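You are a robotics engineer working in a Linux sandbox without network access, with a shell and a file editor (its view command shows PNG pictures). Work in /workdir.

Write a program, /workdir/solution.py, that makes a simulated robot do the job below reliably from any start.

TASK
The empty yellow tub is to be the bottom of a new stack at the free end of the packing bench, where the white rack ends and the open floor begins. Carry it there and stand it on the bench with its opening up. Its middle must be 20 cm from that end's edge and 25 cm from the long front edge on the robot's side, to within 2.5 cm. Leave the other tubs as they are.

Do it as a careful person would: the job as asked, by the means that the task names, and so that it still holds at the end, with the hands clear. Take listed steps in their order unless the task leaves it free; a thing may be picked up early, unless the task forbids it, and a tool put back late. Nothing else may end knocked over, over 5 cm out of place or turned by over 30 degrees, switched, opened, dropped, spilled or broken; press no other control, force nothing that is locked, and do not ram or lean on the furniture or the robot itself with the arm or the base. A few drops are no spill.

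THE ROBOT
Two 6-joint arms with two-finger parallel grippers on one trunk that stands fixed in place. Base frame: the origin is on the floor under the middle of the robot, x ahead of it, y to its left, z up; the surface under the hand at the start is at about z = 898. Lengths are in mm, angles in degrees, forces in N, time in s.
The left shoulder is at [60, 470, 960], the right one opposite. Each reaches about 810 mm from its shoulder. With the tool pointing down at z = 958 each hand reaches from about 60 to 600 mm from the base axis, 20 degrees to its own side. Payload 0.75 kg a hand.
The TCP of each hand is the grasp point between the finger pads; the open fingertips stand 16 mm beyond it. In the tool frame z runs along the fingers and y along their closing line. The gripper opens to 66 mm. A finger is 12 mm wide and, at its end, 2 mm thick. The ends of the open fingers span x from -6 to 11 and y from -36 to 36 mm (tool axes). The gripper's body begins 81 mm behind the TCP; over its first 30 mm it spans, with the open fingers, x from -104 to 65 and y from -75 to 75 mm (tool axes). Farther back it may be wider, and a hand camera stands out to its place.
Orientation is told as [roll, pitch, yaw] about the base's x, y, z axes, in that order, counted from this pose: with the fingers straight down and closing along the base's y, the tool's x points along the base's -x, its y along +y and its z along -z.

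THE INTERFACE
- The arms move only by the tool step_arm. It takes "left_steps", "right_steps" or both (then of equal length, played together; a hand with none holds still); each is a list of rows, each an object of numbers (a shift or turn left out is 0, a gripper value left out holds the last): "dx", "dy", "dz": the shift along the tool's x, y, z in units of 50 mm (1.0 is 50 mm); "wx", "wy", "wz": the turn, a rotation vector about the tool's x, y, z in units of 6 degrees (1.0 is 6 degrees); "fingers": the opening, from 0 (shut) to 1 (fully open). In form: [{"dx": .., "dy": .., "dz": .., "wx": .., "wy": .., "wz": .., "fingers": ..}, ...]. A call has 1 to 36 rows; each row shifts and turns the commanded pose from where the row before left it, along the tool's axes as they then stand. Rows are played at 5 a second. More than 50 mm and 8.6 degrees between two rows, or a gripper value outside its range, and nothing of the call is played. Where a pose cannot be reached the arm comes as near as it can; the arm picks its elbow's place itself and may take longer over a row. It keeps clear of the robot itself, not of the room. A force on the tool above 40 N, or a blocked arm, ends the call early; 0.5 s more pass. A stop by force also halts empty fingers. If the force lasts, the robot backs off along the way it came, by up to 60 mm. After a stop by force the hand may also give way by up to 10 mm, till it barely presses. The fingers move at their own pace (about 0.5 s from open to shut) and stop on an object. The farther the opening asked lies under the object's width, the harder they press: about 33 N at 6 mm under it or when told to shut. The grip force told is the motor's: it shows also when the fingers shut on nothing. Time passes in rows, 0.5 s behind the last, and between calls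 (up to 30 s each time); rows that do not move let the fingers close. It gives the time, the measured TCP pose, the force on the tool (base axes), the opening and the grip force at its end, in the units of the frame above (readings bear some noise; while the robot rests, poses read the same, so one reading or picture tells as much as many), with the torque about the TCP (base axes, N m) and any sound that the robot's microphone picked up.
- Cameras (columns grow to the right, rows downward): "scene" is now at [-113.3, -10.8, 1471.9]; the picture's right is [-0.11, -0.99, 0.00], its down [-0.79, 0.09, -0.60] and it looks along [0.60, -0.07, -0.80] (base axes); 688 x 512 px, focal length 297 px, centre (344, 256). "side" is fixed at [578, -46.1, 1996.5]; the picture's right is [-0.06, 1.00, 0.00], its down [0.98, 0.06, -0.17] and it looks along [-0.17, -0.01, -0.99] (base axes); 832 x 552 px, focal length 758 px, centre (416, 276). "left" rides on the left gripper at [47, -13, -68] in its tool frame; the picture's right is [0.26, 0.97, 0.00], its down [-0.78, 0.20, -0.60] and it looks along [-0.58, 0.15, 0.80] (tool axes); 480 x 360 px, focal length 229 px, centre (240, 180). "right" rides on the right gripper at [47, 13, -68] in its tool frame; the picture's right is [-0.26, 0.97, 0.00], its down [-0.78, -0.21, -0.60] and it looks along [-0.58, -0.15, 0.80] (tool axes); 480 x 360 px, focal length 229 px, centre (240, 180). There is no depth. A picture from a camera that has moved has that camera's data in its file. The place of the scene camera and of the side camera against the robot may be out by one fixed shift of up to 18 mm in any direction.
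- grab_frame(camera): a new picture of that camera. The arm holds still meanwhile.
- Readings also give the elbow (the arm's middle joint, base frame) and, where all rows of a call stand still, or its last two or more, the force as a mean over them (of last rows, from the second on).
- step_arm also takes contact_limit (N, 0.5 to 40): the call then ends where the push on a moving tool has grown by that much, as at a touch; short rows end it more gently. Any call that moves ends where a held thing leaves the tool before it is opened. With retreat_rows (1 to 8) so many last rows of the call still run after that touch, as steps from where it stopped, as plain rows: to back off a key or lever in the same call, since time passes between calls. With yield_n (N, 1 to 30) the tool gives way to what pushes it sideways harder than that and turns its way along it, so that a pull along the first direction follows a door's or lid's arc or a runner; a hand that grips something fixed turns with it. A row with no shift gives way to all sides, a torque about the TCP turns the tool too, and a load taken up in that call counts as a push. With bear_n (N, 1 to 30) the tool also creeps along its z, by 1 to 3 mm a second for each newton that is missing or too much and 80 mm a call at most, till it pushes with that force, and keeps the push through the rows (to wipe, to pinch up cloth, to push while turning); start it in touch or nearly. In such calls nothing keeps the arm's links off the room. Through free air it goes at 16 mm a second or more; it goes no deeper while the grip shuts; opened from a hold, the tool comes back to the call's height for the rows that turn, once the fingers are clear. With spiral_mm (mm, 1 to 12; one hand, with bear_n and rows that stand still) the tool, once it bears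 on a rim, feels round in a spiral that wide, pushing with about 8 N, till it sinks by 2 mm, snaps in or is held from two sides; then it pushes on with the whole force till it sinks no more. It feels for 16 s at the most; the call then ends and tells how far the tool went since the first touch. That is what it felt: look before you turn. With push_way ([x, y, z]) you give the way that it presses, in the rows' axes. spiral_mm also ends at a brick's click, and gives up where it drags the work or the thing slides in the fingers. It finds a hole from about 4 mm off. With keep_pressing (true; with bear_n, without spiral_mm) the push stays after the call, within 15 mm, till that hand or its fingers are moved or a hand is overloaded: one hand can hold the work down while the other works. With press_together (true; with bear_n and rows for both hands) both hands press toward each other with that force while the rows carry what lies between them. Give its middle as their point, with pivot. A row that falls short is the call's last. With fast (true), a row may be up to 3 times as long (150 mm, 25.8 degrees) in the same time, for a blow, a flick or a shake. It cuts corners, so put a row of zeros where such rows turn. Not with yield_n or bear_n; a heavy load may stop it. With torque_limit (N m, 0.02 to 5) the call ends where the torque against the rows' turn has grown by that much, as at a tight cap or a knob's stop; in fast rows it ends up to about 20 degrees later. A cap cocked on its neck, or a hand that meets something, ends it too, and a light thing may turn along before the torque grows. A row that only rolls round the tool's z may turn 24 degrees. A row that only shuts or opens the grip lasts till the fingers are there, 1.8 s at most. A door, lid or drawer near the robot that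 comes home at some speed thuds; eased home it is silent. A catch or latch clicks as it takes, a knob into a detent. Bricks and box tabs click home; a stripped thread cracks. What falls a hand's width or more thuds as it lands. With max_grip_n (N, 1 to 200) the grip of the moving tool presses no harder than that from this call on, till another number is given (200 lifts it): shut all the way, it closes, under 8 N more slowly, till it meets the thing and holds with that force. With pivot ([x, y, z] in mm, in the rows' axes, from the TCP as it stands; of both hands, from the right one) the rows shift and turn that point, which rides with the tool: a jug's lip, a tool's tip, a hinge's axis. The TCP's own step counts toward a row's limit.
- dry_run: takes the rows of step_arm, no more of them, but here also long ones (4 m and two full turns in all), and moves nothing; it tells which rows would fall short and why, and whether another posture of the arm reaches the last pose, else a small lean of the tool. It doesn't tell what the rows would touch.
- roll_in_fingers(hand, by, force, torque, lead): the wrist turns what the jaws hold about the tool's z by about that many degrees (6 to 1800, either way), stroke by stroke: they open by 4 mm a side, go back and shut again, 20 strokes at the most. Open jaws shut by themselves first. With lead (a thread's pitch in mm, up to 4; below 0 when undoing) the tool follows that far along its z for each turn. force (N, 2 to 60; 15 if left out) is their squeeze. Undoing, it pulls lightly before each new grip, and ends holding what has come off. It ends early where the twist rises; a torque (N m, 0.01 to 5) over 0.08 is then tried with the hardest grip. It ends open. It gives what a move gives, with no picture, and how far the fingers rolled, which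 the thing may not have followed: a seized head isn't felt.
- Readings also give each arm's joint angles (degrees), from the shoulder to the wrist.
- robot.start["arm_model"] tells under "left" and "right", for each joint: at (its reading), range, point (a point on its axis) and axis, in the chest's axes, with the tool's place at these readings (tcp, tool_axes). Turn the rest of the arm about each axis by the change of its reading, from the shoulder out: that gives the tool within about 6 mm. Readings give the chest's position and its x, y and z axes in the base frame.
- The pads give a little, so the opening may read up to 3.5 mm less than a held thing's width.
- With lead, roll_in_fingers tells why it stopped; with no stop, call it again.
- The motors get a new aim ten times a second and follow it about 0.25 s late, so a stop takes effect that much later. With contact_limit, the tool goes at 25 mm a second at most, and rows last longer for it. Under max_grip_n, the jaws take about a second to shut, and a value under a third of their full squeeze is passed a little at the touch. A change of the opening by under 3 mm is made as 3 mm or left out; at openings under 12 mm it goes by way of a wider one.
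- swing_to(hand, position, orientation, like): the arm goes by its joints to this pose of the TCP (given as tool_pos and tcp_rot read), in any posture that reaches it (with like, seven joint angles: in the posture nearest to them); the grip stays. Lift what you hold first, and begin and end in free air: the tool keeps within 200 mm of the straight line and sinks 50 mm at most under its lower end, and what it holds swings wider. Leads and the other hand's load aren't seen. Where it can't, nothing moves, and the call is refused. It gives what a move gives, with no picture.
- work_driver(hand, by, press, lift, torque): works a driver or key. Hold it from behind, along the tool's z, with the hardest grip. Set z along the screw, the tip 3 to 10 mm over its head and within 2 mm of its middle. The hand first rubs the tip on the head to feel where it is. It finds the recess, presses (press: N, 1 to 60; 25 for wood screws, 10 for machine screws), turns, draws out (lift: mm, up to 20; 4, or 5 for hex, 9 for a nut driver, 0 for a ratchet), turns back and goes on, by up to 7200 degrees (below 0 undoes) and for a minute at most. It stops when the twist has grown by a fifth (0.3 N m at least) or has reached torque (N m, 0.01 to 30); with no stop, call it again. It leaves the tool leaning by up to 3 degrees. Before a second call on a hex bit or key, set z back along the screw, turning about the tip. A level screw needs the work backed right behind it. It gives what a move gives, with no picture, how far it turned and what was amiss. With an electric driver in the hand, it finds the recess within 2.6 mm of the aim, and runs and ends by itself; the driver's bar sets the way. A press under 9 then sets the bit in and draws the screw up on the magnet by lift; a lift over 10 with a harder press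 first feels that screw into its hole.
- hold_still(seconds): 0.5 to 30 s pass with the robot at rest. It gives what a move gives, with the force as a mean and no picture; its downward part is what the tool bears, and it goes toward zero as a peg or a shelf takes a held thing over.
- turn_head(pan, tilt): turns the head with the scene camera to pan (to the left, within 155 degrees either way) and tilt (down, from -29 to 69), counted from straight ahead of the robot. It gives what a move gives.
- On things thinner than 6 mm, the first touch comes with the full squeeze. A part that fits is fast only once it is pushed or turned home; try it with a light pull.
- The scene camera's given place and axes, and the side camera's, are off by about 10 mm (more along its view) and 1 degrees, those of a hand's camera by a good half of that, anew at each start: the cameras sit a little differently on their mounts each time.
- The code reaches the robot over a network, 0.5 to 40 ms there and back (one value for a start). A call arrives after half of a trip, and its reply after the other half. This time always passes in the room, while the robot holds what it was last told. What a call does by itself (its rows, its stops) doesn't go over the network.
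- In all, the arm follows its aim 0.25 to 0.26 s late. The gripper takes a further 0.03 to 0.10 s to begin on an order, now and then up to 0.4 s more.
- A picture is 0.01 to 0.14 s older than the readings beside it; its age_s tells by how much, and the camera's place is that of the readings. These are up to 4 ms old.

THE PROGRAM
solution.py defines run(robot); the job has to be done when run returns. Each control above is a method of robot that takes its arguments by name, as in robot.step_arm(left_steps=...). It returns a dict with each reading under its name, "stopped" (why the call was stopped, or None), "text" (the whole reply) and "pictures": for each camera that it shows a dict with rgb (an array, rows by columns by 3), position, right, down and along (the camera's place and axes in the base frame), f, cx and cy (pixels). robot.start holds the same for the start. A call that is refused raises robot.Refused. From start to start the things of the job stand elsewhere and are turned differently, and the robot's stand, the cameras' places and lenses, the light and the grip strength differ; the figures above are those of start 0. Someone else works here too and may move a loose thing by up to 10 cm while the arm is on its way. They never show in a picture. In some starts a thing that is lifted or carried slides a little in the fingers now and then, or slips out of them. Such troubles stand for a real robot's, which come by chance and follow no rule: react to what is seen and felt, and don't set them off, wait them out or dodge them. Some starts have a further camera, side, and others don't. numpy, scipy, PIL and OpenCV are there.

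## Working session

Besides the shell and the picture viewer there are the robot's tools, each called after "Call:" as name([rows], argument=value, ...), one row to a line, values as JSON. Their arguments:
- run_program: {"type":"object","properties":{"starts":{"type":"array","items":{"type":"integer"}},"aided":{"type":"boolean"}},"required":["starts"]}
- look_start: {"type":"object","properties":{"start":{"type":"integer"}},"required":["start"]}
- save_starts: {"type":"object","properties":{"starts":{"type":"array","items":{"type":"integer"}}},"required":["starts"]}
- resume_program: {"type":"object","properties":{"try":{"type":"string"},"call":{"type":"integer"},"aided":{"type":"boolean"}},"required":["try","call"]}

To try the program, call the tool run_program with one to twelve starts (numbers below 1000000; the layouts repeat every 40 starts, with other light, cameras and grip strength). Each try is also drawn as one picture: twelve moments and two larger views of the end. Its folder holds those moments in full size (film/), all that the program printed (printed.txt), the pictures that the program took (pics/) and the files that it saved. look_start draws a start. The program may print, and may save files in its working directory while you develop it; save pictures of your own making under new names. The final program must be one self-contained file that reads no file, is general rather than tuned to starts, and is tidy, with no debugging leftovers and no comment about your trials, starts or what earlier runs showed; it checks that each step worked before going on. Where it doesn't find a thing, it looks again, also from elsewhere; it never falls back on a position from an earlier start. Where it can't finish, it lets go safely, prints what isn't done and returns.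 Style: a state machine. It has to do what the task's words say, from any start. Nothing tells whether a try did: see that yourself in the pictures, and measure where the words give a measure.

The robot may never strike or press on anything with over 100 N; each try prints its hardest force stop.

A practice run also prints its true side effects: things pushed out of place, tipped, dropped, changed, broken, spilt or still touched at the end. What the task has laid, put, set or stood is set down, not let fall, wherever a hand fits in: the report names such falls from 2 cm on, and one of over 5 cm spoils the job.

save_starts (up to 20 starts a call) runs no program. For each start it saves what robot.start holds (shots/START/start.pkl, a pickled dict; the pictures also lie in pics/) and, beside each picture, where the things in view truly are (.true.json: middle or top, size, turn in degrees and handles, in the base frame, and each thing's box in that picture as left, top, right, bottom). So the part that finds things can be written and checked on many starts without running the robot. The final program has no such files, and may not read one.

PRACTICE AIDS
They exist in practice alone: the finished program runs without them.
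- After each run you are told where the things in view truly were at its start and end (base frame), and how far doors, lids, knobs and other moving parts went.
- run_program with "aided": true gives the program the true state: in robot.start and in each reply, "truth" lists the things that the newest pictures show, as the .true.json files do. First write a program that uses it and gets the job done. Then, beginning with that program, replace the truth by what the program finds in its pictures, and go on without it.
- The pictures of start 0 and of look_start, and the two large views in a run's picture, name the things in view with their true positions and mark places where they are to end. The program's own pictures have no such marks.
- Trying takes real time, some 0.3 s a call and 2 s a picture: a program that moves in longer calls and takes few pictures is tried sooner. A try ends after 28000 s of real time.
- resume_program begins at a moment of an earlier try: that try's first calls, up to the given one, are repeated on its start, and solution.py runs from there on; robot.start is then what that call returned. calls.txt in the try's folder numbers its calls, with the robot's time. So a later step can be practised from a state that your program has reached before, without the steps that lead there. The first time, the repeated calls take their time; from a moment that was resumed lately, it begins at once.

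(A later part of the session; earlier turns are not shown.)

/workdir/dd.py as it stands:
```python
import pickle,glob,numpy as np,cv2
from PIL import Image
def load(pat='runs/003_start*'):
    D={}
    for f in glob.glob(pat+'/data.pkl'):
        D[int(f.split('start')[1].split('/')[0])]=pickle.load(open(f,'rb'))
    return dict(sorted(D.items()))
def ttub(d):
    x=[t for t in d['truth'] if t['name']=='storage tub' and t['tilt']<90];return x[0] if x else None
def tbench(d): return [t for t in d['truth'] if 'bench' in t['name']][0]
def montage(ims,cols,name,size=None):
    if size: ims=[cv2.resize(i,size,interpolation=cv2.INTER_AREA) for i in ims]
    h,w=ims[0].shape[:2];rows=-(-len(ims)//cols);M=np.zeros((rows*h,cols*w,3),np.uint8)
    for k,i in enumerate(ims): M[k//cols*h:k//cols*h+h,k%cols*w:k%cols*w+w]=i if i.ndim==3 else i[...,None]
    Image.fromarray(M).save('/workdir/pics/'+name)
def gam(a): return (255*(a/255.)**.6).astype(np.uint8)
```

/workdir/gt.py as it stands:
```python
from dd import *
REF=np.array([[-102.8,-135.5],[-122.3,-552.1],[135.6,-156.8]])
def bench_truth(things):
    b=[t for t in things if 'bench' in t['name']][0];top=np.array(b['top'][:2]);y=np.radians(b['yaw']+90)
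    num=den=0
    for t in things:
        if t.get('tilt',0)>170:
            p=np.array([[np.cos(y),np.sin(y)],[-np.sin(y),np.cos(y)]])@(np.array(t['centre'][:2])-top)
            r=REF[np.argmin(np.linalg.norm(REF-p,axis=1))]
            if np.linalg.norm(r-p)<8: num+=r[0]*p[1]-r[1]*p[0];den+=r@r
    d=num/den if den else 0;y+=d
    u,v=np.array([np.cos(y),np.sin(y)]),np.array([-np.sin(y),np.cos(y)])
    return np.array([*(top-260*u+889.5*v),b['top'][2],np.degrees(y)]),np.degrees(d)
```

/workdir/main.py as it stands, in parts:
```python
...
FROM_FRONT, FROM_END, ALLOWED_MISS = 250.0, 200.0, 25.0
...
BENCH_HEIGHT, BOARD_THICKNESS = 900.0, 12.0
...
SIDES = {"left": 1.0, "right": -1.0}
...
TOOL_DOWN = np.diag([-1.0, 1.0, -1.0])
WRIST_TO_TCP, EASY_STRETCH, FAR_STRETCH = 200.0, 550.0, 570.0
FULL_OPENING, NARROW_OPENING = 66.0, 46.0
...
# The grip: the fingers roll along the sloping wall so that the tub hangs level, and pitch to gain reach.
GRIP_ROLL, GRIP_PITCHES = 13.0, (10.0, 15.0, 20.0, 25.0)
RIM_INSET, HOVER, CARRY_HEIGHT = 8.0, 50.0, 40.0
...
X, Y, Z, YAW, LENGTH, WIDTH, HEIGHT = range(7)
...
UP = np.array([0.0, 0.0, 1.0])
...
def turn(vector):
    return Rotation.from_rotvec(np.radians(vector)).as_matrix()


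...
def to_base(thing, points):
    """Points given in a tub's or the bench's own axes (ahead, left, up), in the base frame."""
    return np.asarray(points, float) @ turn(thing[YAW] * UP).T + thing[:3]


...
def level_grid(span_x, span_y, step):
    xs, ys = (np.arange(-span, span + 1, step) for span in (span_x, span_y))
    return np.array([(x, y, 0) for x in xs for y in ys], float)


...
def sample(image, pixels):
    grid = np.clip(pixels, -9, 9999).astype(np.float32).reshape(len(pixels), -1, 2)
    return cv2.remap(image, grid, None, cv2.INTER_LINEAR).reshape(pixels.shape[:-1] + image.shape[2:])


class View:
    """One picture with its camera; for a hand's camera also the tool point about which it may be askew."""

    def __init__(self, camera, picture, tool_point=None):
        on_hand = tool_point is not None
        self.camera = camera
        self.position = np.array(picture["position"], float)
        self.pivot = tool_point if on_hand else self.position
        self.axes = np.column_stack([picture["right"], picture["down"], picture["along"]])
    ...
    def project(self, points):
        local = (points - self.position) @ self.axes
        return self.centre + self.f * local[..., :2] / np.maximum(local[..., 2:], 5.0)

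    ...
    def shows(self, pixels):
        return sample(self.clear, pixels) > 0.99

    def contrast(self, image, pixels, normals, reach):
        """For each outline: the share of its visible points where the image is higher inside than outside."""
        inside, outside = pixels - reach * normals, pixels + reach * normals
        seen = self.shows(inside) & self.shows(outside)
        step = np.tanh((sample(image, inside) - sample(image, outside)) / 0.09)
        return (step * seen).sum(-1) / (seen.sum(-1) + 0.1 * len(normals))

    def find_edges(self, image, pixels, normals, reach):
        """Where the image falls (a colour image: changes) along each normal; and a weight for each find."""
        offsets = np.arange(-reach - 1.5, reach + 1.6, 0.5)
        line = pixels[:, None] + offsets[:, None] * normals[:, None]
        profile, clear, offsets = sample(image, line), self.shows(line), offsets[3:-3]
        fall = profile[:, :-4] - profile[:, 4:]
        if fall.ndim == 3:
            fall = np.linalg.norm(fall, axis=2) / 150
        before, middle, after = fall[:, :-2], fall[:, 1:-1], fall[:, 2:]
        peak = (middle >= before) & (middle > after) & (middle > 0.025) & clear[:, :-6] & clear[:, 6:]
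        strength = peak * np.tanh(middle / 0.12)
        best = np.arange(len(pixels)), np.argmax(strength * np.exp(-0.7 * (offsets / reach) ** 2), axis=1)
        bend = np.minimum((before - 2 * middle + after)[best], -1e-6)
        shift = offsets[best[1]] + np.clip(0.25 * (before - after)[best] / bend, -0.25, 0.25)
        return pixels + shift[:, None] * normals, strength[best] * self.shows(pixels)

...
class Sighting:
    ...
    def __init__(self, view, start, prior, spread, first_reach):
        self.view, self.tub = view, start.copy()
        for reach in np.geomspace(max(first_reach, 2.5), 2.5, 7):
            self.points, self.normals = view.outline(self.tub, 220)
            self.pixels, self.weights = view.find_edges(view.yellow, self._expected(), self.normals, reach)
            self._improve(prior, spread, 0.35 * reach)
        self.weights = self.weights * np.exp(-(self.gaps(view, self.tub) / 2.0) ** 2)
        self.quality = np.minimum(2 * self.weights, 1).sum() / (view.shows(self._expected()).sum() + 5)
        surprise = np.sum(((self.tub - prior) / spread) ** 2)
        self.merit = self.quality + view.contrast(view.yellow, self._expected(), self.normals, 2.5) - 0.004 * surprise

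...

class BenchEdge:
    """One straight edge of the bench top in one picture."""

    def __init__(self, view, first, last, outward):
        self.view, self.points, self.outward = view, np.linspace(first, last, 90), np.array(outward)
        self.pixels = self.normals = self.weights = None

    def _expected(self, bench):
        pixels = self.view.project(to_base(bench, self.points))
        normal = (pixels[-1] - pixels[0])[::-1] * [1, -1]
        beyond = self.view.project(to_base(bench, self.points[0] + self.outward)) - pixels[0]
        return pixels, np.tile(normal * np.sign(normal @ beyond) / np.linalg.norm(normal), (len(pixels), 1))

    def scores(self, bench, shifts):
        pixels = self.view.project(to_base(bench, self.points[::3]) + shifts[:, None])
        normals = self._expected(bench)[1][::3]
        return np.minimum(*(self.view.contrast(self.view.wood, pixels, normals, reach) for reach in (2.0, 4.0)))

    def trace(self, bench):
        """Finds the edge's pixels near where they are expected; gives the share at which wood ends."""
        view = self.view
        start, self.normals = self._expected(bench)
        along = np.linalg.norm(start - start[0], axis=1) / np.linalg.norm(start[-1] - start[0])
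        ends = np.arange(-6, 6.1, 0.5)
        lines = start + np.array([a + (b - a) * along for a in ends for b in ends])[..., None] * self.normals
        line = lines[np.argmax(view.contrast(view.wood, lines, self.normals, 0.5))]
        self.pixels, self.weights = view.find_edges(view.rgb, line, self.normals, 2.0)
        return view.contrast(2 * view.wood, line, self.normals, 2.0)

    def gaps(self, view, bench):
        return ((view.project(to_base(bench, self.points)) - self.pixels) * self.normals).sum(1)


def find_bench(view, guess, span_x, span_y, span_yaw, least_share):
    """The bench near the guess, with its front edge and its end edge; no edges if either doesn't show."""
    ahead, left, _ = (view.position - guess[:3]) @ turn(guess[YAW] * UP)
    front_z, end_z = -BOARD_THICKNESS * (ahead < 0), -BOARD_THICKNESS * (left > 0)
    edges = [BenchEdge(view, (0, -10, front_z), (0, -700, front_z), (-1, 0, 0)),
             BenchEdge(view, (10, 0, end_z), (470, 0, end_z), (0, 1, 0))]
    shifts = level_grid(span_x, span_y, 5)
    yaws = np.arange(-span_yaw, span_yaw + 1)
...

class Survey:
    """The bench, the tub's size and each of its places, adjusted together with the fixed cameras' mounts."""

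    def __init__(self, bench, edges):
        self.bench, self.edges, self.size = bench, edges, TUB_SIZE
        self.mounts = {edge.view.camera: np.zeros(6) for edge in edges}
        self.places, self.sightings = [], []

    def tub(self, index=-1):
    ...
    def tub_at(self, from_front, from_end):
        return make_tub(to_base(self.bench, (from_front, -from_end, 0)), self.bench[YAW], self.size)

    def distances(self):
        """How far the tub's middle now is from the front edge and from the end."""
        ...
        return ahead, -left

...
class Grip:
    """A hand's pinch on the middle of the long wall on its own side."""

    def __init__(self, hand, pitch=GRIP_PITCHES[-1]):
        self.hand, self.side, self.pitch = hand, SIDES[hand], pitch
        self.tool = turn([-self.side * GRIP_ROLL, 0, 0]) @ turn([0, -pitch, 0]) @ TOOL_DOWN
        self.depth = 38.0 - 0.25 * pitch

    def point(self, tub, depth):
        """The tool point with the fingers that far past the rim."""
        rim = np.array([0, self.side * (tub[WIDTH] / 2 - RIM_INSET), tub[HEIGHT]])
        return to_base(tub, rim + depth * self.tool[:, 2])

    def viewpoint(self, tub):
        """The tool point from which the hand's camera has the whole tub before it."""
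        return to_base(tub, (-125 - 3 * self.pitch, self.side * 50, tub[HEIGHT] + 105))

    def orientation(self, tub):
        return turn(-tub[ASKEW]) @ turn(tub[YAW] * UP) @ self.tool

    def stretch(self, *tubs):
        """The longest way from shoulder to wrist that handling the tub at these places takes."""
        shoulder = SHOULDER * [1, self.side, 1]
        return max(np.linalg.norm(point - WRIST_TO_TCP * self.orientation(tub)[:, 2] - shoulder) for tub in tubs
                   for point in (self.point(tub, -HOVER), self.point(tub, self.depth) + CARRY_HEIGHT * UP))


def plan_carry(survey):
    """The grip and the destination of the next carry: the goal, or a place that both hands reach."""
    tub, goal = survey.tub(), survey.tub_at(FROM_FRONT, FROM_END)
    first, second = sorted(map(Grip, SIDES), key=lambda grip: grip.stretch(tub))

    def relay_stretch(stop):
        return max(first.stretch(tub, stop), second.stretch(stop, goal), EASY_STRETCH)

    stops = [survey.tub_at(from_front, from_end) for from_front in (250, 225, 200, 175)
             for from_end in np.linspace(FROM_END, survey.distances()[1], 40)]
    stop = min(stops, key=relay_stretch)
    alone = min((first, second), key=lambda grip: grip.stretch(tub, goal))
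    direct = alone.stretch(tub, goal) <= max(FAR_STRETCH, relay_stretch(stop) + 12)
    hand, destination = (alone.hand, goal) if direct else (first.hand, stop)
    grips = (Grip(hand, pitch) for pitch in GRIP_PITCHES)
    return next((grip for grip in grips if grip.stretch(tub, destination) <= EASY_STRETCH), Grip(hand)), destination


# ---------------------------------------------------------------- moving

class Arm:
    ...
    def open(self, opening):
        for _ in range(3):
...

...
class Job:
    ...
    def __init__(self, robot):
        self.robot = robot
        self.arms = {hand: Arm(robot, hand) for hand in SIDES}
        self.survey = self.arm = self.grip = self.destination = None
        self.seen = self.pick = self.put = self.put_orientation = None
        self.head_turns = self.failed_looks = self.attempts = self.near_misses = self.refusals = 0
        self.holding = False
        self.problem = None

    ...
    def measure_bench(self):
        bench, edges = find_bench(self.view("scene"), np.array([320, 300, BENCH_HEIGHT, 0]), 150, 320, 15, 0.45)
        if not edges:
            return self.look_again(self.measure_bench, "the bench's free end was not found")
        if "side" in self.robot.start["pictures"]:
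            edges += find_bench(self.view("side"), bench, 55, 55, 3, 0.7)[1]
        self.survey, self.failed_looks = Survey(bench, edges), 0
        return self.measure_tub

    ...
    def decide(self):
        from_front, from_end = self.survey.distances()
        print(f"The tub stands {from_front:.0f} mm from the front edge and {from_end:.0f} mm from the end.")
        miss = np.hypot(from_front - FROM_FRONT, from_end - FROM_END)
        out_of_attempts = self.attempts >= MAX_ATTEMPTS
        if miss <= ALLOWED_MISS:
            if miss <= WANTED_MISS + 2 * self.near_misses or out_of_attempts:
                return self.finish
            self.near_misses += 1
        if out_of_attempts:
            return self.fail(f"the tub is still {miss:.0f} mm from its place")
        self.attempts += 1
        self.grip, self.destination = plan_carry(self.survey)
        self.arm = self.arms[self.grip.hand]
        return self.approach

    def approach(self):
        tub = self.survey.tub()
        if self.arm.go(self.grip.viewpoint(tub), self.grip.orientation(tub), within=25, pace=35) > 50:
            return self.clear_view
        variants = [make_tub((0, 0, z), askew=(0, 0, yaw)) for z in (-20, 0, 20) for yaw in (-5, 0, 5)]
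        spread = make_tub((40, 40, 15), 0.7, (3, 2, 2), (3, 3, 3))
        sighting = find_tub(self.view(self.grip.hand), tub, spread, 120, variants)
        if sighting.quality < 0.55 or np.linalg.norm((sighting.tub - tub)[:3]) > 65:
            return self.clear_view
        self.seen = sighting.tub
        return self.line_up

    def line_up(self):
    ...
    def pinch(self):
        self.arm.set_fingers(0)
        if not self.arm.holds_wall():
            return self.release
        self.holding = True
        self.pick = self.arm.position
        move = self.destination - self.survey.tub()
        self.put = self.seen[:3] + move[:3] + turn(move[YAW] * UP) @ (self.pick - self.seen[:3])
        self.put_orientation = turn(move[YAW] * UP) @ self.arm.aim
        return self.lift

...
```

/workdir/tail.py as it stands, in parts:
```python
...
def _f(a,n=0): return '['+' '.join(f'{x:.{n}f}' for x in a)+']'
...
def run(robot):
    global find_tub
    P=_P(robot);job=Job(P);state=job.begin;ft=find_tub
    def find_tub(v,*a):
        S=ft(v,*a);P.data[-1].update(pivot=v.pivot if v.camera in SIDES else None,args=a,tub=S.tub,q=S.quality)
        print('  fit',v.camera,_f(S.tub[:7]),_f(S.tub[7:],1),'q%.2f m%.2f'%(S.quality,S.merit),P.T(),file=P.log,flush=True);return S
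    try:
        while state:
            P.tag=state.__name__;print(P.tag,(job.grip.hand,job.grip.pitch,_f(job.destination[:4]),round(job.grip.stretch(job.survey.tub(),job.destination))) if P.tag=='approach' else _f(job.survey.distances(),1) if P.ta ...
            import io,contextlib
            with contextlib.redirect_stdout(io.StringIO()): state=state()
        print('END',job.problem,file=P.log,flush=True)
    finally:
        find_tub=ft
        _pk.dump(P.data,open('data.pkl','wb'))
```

View /workdir/pics/a.png

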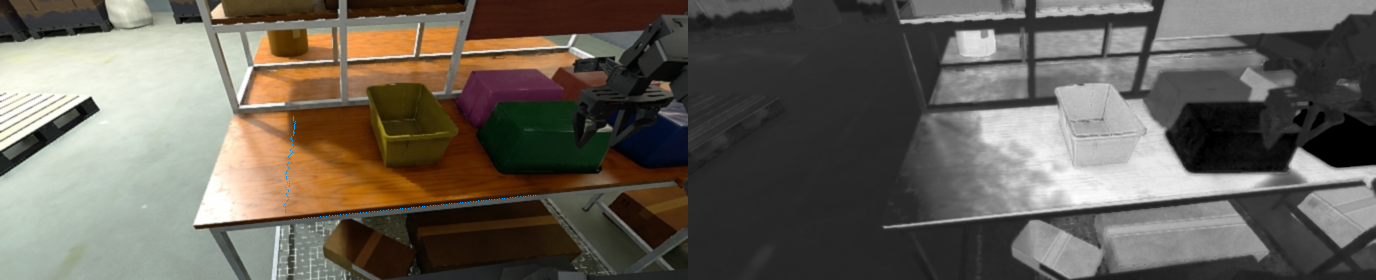

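```bash
cd /workdir; python3 - <<'E'
s=open('main.py').read()
a=s.index('class BenchEdge');b=s.index('class Survey')
s=s[:a]+'''class BenchEdge:
    """One straight edge of the bench top in one picture."""

    def __init__(self, view, first, last, outward):
        self.view, self.points, self.outward = view, np.linspace(first, last, 90), np.array(outward)
        self.line = self.pixels = self.normals = self.weights = None

    def _expected(self, bench):
        pixels = self.view.project(to_base(bench, self.points))
        normal = (pixels[-1] - pixels[0])[::-1] * [1, -1]
        beyond = self.view.project(to_base(bench, self.points[0] + self.outward)) - pixels[0]
        return pixels, np.tile(normal * np.sign(normal @ beyond) / np.linalg.norm(normal), (len(pixels), 1))

    def wood_ends(self, bench, shifts, beyond=0.0, reaches=(2.0, 4.0)):
        """For each shift of the bench: along what share of the edge, or so many pixels beyond it, wood ends."""
        normals = self._expected(bench)[1][::3]
        pixels = self.view.project(to_base(bench, self.points[::3]) + shifts[:, None]) + beyond * normals
        return np.min([self.view.contrast(self.view.wood, pixels, normals, reach) for reach in reaches], axis=0)

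    def trace(self, bench):
        """Finds the edge's pixels near where they are expected; gives the share that is sharp and straight."""
        view = self.view
        start, self.normals = self._expected(bench)
        along = np.linalg.norm(start - start[0], axis=1) / np.linalg.norm(start[-1] - start[0])
        ends = np.arange(-6, 6.1, 0.5)
        lines = start + np.array([a + (b - a) * along for a in ends for b in ends])[..., None] * self.normals
        line = lines[np.argmax(sum(view.contrast(image, lines, self.normals, 0.5) for image in (view.wood, view.rgb)))]
        self.pixels, weights = view.find_edges(view.rgb, line, self.normals, 2.0)
        offsets = ((self.pixels - line) * self.normals).sum(1)
        straight = np.polyval(np.polyfit(along, offsets, 1, w=weights + 1e-3), along)
        self.weights = weights * (np.abs(offsets - straight) < 0.8)
        return np.minimum(2 * self.weights, 1).sum() / (view.shows(line).sum() + 8)

    def gaps(self, view, bench):
        return ((view.project(to_base(bench, self.points)) - self.pixels) * self.normals).sum(1)


def find_bench(view, guess, span_x, span_y, span_yaw):
    """The bench near the guess, with its front edge and its end edge; no edges if either doesn't show.

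    Glare and shadows on the top are told from the end in that the front edge runs on past them and
    no plain floor lies beyond them.
    """
    ahead, left, _ = (view.position - guess[:3]) @ turn(guess[YAW] * UP)
    front_z, end_z = -BOARD_THICKNESS * (ahead < 0), -BOARD_THICKNESS * (left > 0)
    front = BenchEdge(view, (0, -10, front_z), (0, -700, front_z), (-1, 0, 0))
    end = BenchEdge(view, (10, 0, end_z), (470, 0, end_z), (0, 1, 0))
    past_corner = BenchEdge(view, (0, 15, front_z), (0, 70, front_z), (-1, 0, 0))

    def signs(bench, shifts):
        against = [past_corner.wood_ends(bench, shifts), end.wood_ends(bench, shifts, beyond=10.0, reaches=[5.0])]
        return front.wood_ends(bench, shifts), end.wood_ends(bench, shifts) - np.maximum(against, 0).sum(0)

    shifts, yaws = level_grid(span_x, span_y, 5), np.arange(-span_yaw, span_yaw + 1)
    scores = np.array([signs(guess + [0, 0, 0, yaw], shifts) for yaw in yaws])
    yaw, shift = np.unravel_index(np.argmax(scores.sum(1)), (len(yaws), len(shifts)))
    bench = guess + [*shifts[shift], yaws[yaw]]
    found = scores[yaw, :, shift].min() >= 0.2 and min(front.trace(bench), end.trace(bench)) >= 0.55
    return bench, [front, end] if found else []


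'''+s[b:]
s=s.replace("self.line = self.pixels","self.pixels")
s=s.replace('''        """For each outline: the share of its visible points where the image is higher inside than outside."""
''','''        """For each outline: the share of its visible points at which the image falls toward the outside."""
''').replace("np.tanh((sample(image, inside) - sample(image, outside)) / 0.09)","np.tanh(fall(image, inside, outside) / 0.09)")
s=s.replace('''class View:''','''def fall(image, inside, outside):
    """How much the image falls from the inner pixels to the outer; for a colour image, how much it changes."""
    change = sample(image, inside) - sample(image, outside)
    return change if image.ndim == 2 else np.linalg.norm(change, axis=-1) / 150


class View:''')
s=s.replace('''        profile, clear, offsets = sample(image, line), self.shows(line), offsets[3:-3]
        fall = profile[:, :-4] - profile[:, 4:]
        if fall.ndim == 3:
            fall = np.linalg.norm(fall, axis=2) / 150
        before, middle, after = fall[:, :-2], fall[:, 1:-1], fall[:, 2:]
''','''        falls, clear, offsets = fall(image, line[:, :-4], line[:, 4:]), self.shows(line), offsets[3:-3]
        before, middle, after = falls[:, :-2], falls[:, 1:-1], falls[:, 2:]
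''').replace("falls (a colour image: changes) along each normal; and","falls along each normal, and")
s=s.replace("150, 320, 15, 0.45)","150, 320, 15)").replace("55, 55, 3, 0.7)","55, 55, 3)")
# grips
s=s.replace("GRIP_ROLL, GRIP_PITCHES = 13.0, (10.0, 15.0, 20.0, 25.0)","GRIP_ROLL, GRIP_PITCHES = 13.0, (10.0, 15.0, 20.0, 24.0, 28.0, 32.0)")
s=s.replace('''    """A hand's pinch on the middle of the long wall on its own side."""''','''    """A hand's pinch on the long wall on its own side, at or a little before the wall's middle."""''')
s=s.replace('''        self.depth = 38.0 - 0.25 * pitch
''','''        self.depth = 38.0 - 0.2 * pitch
        self.setback = pitch ** 2 / 32
''').replace("rim = np.array([0, self.side","rim = np.array([-self.setback, self.side")
a=s.index('def plan_carry');b=s.index('# ---------------------------------------------------------------- moving')
s=s[:a]+'''def choose_grip(hand, *tubs):
    """The most upright grip with which the hand handles the tub at these places at ease."""
    grips = [Grip(hand, pitch) for pitch in GRIP_PITCHES]
    return min(grips, key=lambda grip: max(grip.stretch(*tubs), EASY_STRETCH))


def plan_carry(survey):
    """The hand and the destination of the next carry: the goal, or a stop that both hands reach."""
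    tub, goal = survey.tub(), survey.tub_at(FROM_FRONT, FROM_END)
    grips = sorted(map(Grip, SIDES), key=lambda grip: grip.stretch(tub))

    def shared_stretch(place):
        return max(*(grip.stretch(place) for grip in grips), EASY_STRETCH - 25)

    stops = [survey.tub_at(from_front, from_end) for from_front in (250, 225, 200, 180)
             for from_end in np.linspace(FROM_END, survey.distances()[1], 40)]
    stop = min(stops, key=shared_stretch)
    relay_stretch = max(grips[0].stretch(tub, stop), grips[1].stretch(stop, goal))
    alone = min(grips, key=lambda grip: grip.stretch(tub, goal))
    if alone.stretch(tub, goal) <= max(EASY_STRETCH, relay_stretch + 10):
        return alone.hand, goal
    return grips[0].hand, stop


'''+s[b:]
s=s.replace("WRIST_TO_TCP, EASY_STRETCH, FAR_STRETCH = 200.0, 550.0, 570.0","WRIST_TO_TCP, EASY_STRETCH = 200.0, 565.0")
s=s.replace('''        self.grip, self.destination = plan_carry(self.survey)
        self.arm = self.arms[self.grip.hand]
''','''        hand, destination = plan_carry(self.survey)
        self.arm, self.grip = self.arms[hand], choose_grip(hand, self.survey.tub(), destination)
        self.move = destination - self.survey.tub()
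''').replace("self.grip = self.destination = None","self.grip = self.move = None")
s=s.replace('''        self.seen = sighting.tub
        return self.line_up''','''        self.seen = sighting.tub
        self.grip = choose_grip(self.grip.hand, self.seen, self.seen + self.move)
        return self.line_up''')
s=s.replace('''        move = self.destination - self.survey.tub()
        self.put = self.seen[:3] + move[:3] + turn(move[YAW] * UP) @ (self.pick - self.seen[:3])
        self.put_orientation = turn(move[YAW] * UP) @ self.arm.aim
''','''        self.put = self.seen[:3] + to_base(self.move, self.pick - self.seen[:3])
        self.put_orientation = turn(self.move[YAW] * UP) @ self.arm.aim
''')
open('main.py','w').write(s)
t=open('tail.py').read().replace("_f(job.destination[:4]),round(job.grip.stretch(job.survey.tub(),job.destination))) if P.tag=='approach'","_f(job.move[[0,1,3]]),round(job.grip.stretch(job.seen,job.seen+job.move))) if P.tag=='line_up'")
open('tail.py','w').write(t)
E
cat > t7.py <<'E'
from gt import *
from main import *
import json
out=[]
for s in range(20):
    th=json.load(open(f'shots/{s}/pics/000_scene.true.json'))['things'];B,_=bench_truth(th);t=th[0]
    V=Survey(B,[]);V.size=np.array(t['size']);V.places=[np.array([*t['centre'][:2],t['yaw']])];o=f"{s} g{V.tub_at(250,200)[:2].round().astype(int)}"
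    for k in range(3):
        h,d=plan_carry(V);g=choose_grip(h,V.tub(),d);o+=f" {h[0]}{g.pitch:.0f}/{g.stretch(V.tub(),d):.0f}";V.places.append(d[[0,1,3]])
        if np.allclose(V.distances(),(250,200)): break
        o+=str(np.round(V.distances()).astype(int))
    print(o)
E
python3 t7.py
```

```text
0 g[521 161] r24/563[225 348] l20/558
1 g[556 -57] r24/561
2 g[495  33] r28/561
3 g[587  85] r24/562[180 287] l28/563
4 g[549  74] r24/562[200 259] l20/559
5 g[539 116] r24/557[200 304] l20/554
6 g[557  59] r20/564[200 261] l28/552
7 g[529 136] r28/553[200 325] l20/563
8 g[542 115] r24/559[200 299] l15/565
9 g[554  43] r24/560[200 237] l28/558
10 g[547 132] r24/564[200 331] l24/562
11 g[520  69] r24/563[250 270] l28/553
12 g[515 150] r28/554[250 349] l24/561
13 g[537  21] r24/561[225 217] l28/557
14 g[584 157] r24/560[180 355] l24/558
15 g[551 183] r28/552[180 368] l20/559
16 g[534 111] r24/560[225 304] l24/554
17 g[593 120] r28/562[180 318] l28/559
18 g[517  51] r24/561[250 251] l28/552
19 g[502 115] r24/563[225 304] l20/556
```

Call:
save_starts(starts=[40,41,42,43,44,45,46,47,48,49,50,51,52,53,54,55,56,57,58,59])

```text
shots/40: start.pkl, pics/000_scene.true.json, pics/000_right.true.json, pics/000_left.true.json, pics/000_side.true.json
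shots/41: start.pkl, pics/000_scene.true.json, pics/000_right.true.json, pics/000_left.true.json, pics/000_side.true.json
shots/42: start.pkl, pics/000_scene.true.json, pics/000_right.true.json, pics/000_left.true.json, pics/000_side.true.json
shots/43: start.pkl, pics/000_scene.true.json, pics/000_right.true.json, pics/000_left.true.json, pics/000_side.true.json
shots/44: start.pkl, pics/000_scene.true.json, pics/000_right.true.json, pics/000_left.true.json, pics/000_side.true.json
shots/45: start.pkl, pics/000_scene.true.json, pics/000_right.true.json, pics/000_left.true.json, pics/000_side.true.json
shots/46: start.pkl, pics/000_scene.true.json, pics/000_right.true.json, pics/000_left.true.json, pics/000_side.true.json
shots/47: start.pkl, pics/000_scene.true.json, pics/000_right.true.json, pics/000_left.true.json, pics/000_side.true.json
shots/48: start.pkl, pics/000_scene.true.json, pics/000_right.true.json, pics/000_left.true.json, pics/000_side.true.json
shots/49: start.pkl, pics/000_scene.true.json, pics/000_right.true.json, pics/000_left.true.json, pics/000_side.true.json
shots/50: start.pkl, pics/000_scene.true.json, pics/000_right.true.json, pics/000_left.true.json, pics/000_side.true.json
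shots/51: start.pkl, pics/000_scene.true.json, pics/000_right.true.json, pics/000_left.true.json, pics/000_side.true.json
shots/52: start.pkl, pics/000_scene.true.json, pics/000_right.true.json, pics/000_left.true.json, pics/000_side.true.json
shots/53: start.pkl, pics/000_scene.true.json, pics/000_right.true.json, pics/000_left.true.json, pics/000_side.true.json
shots/54: start.pkl, pics/000_scene.true.json, pics/000_right.true.json, pics/000_left.true.json, pics/000_side.true.json
shots/55: start.pkl, pics/000_scene.true.json, pics/000_right.true.json, pics/000_left.true.json, pics/000_side.true.json
shots/56: start.pkl, pics/000_scene.true.json, pics/000_right.true.json, pics/000_left.true.json, pics/000_side.true.json
shots/57: start.pkl, pics/000_scene.true.json, pics/000_right.true.json, pics/000_left.true.json, pics/000_side.true.json
shots/58: start.pkl, pics/000_scene.true.json, pics/000_right.true.json, pics/000_left.true.json, pics/000_side.true.json
shots/59: start.pkl, pics/000_scene.true.json, pics/000_right.true.json, pics/000_left.true.json, pics/000_side.true.json
```

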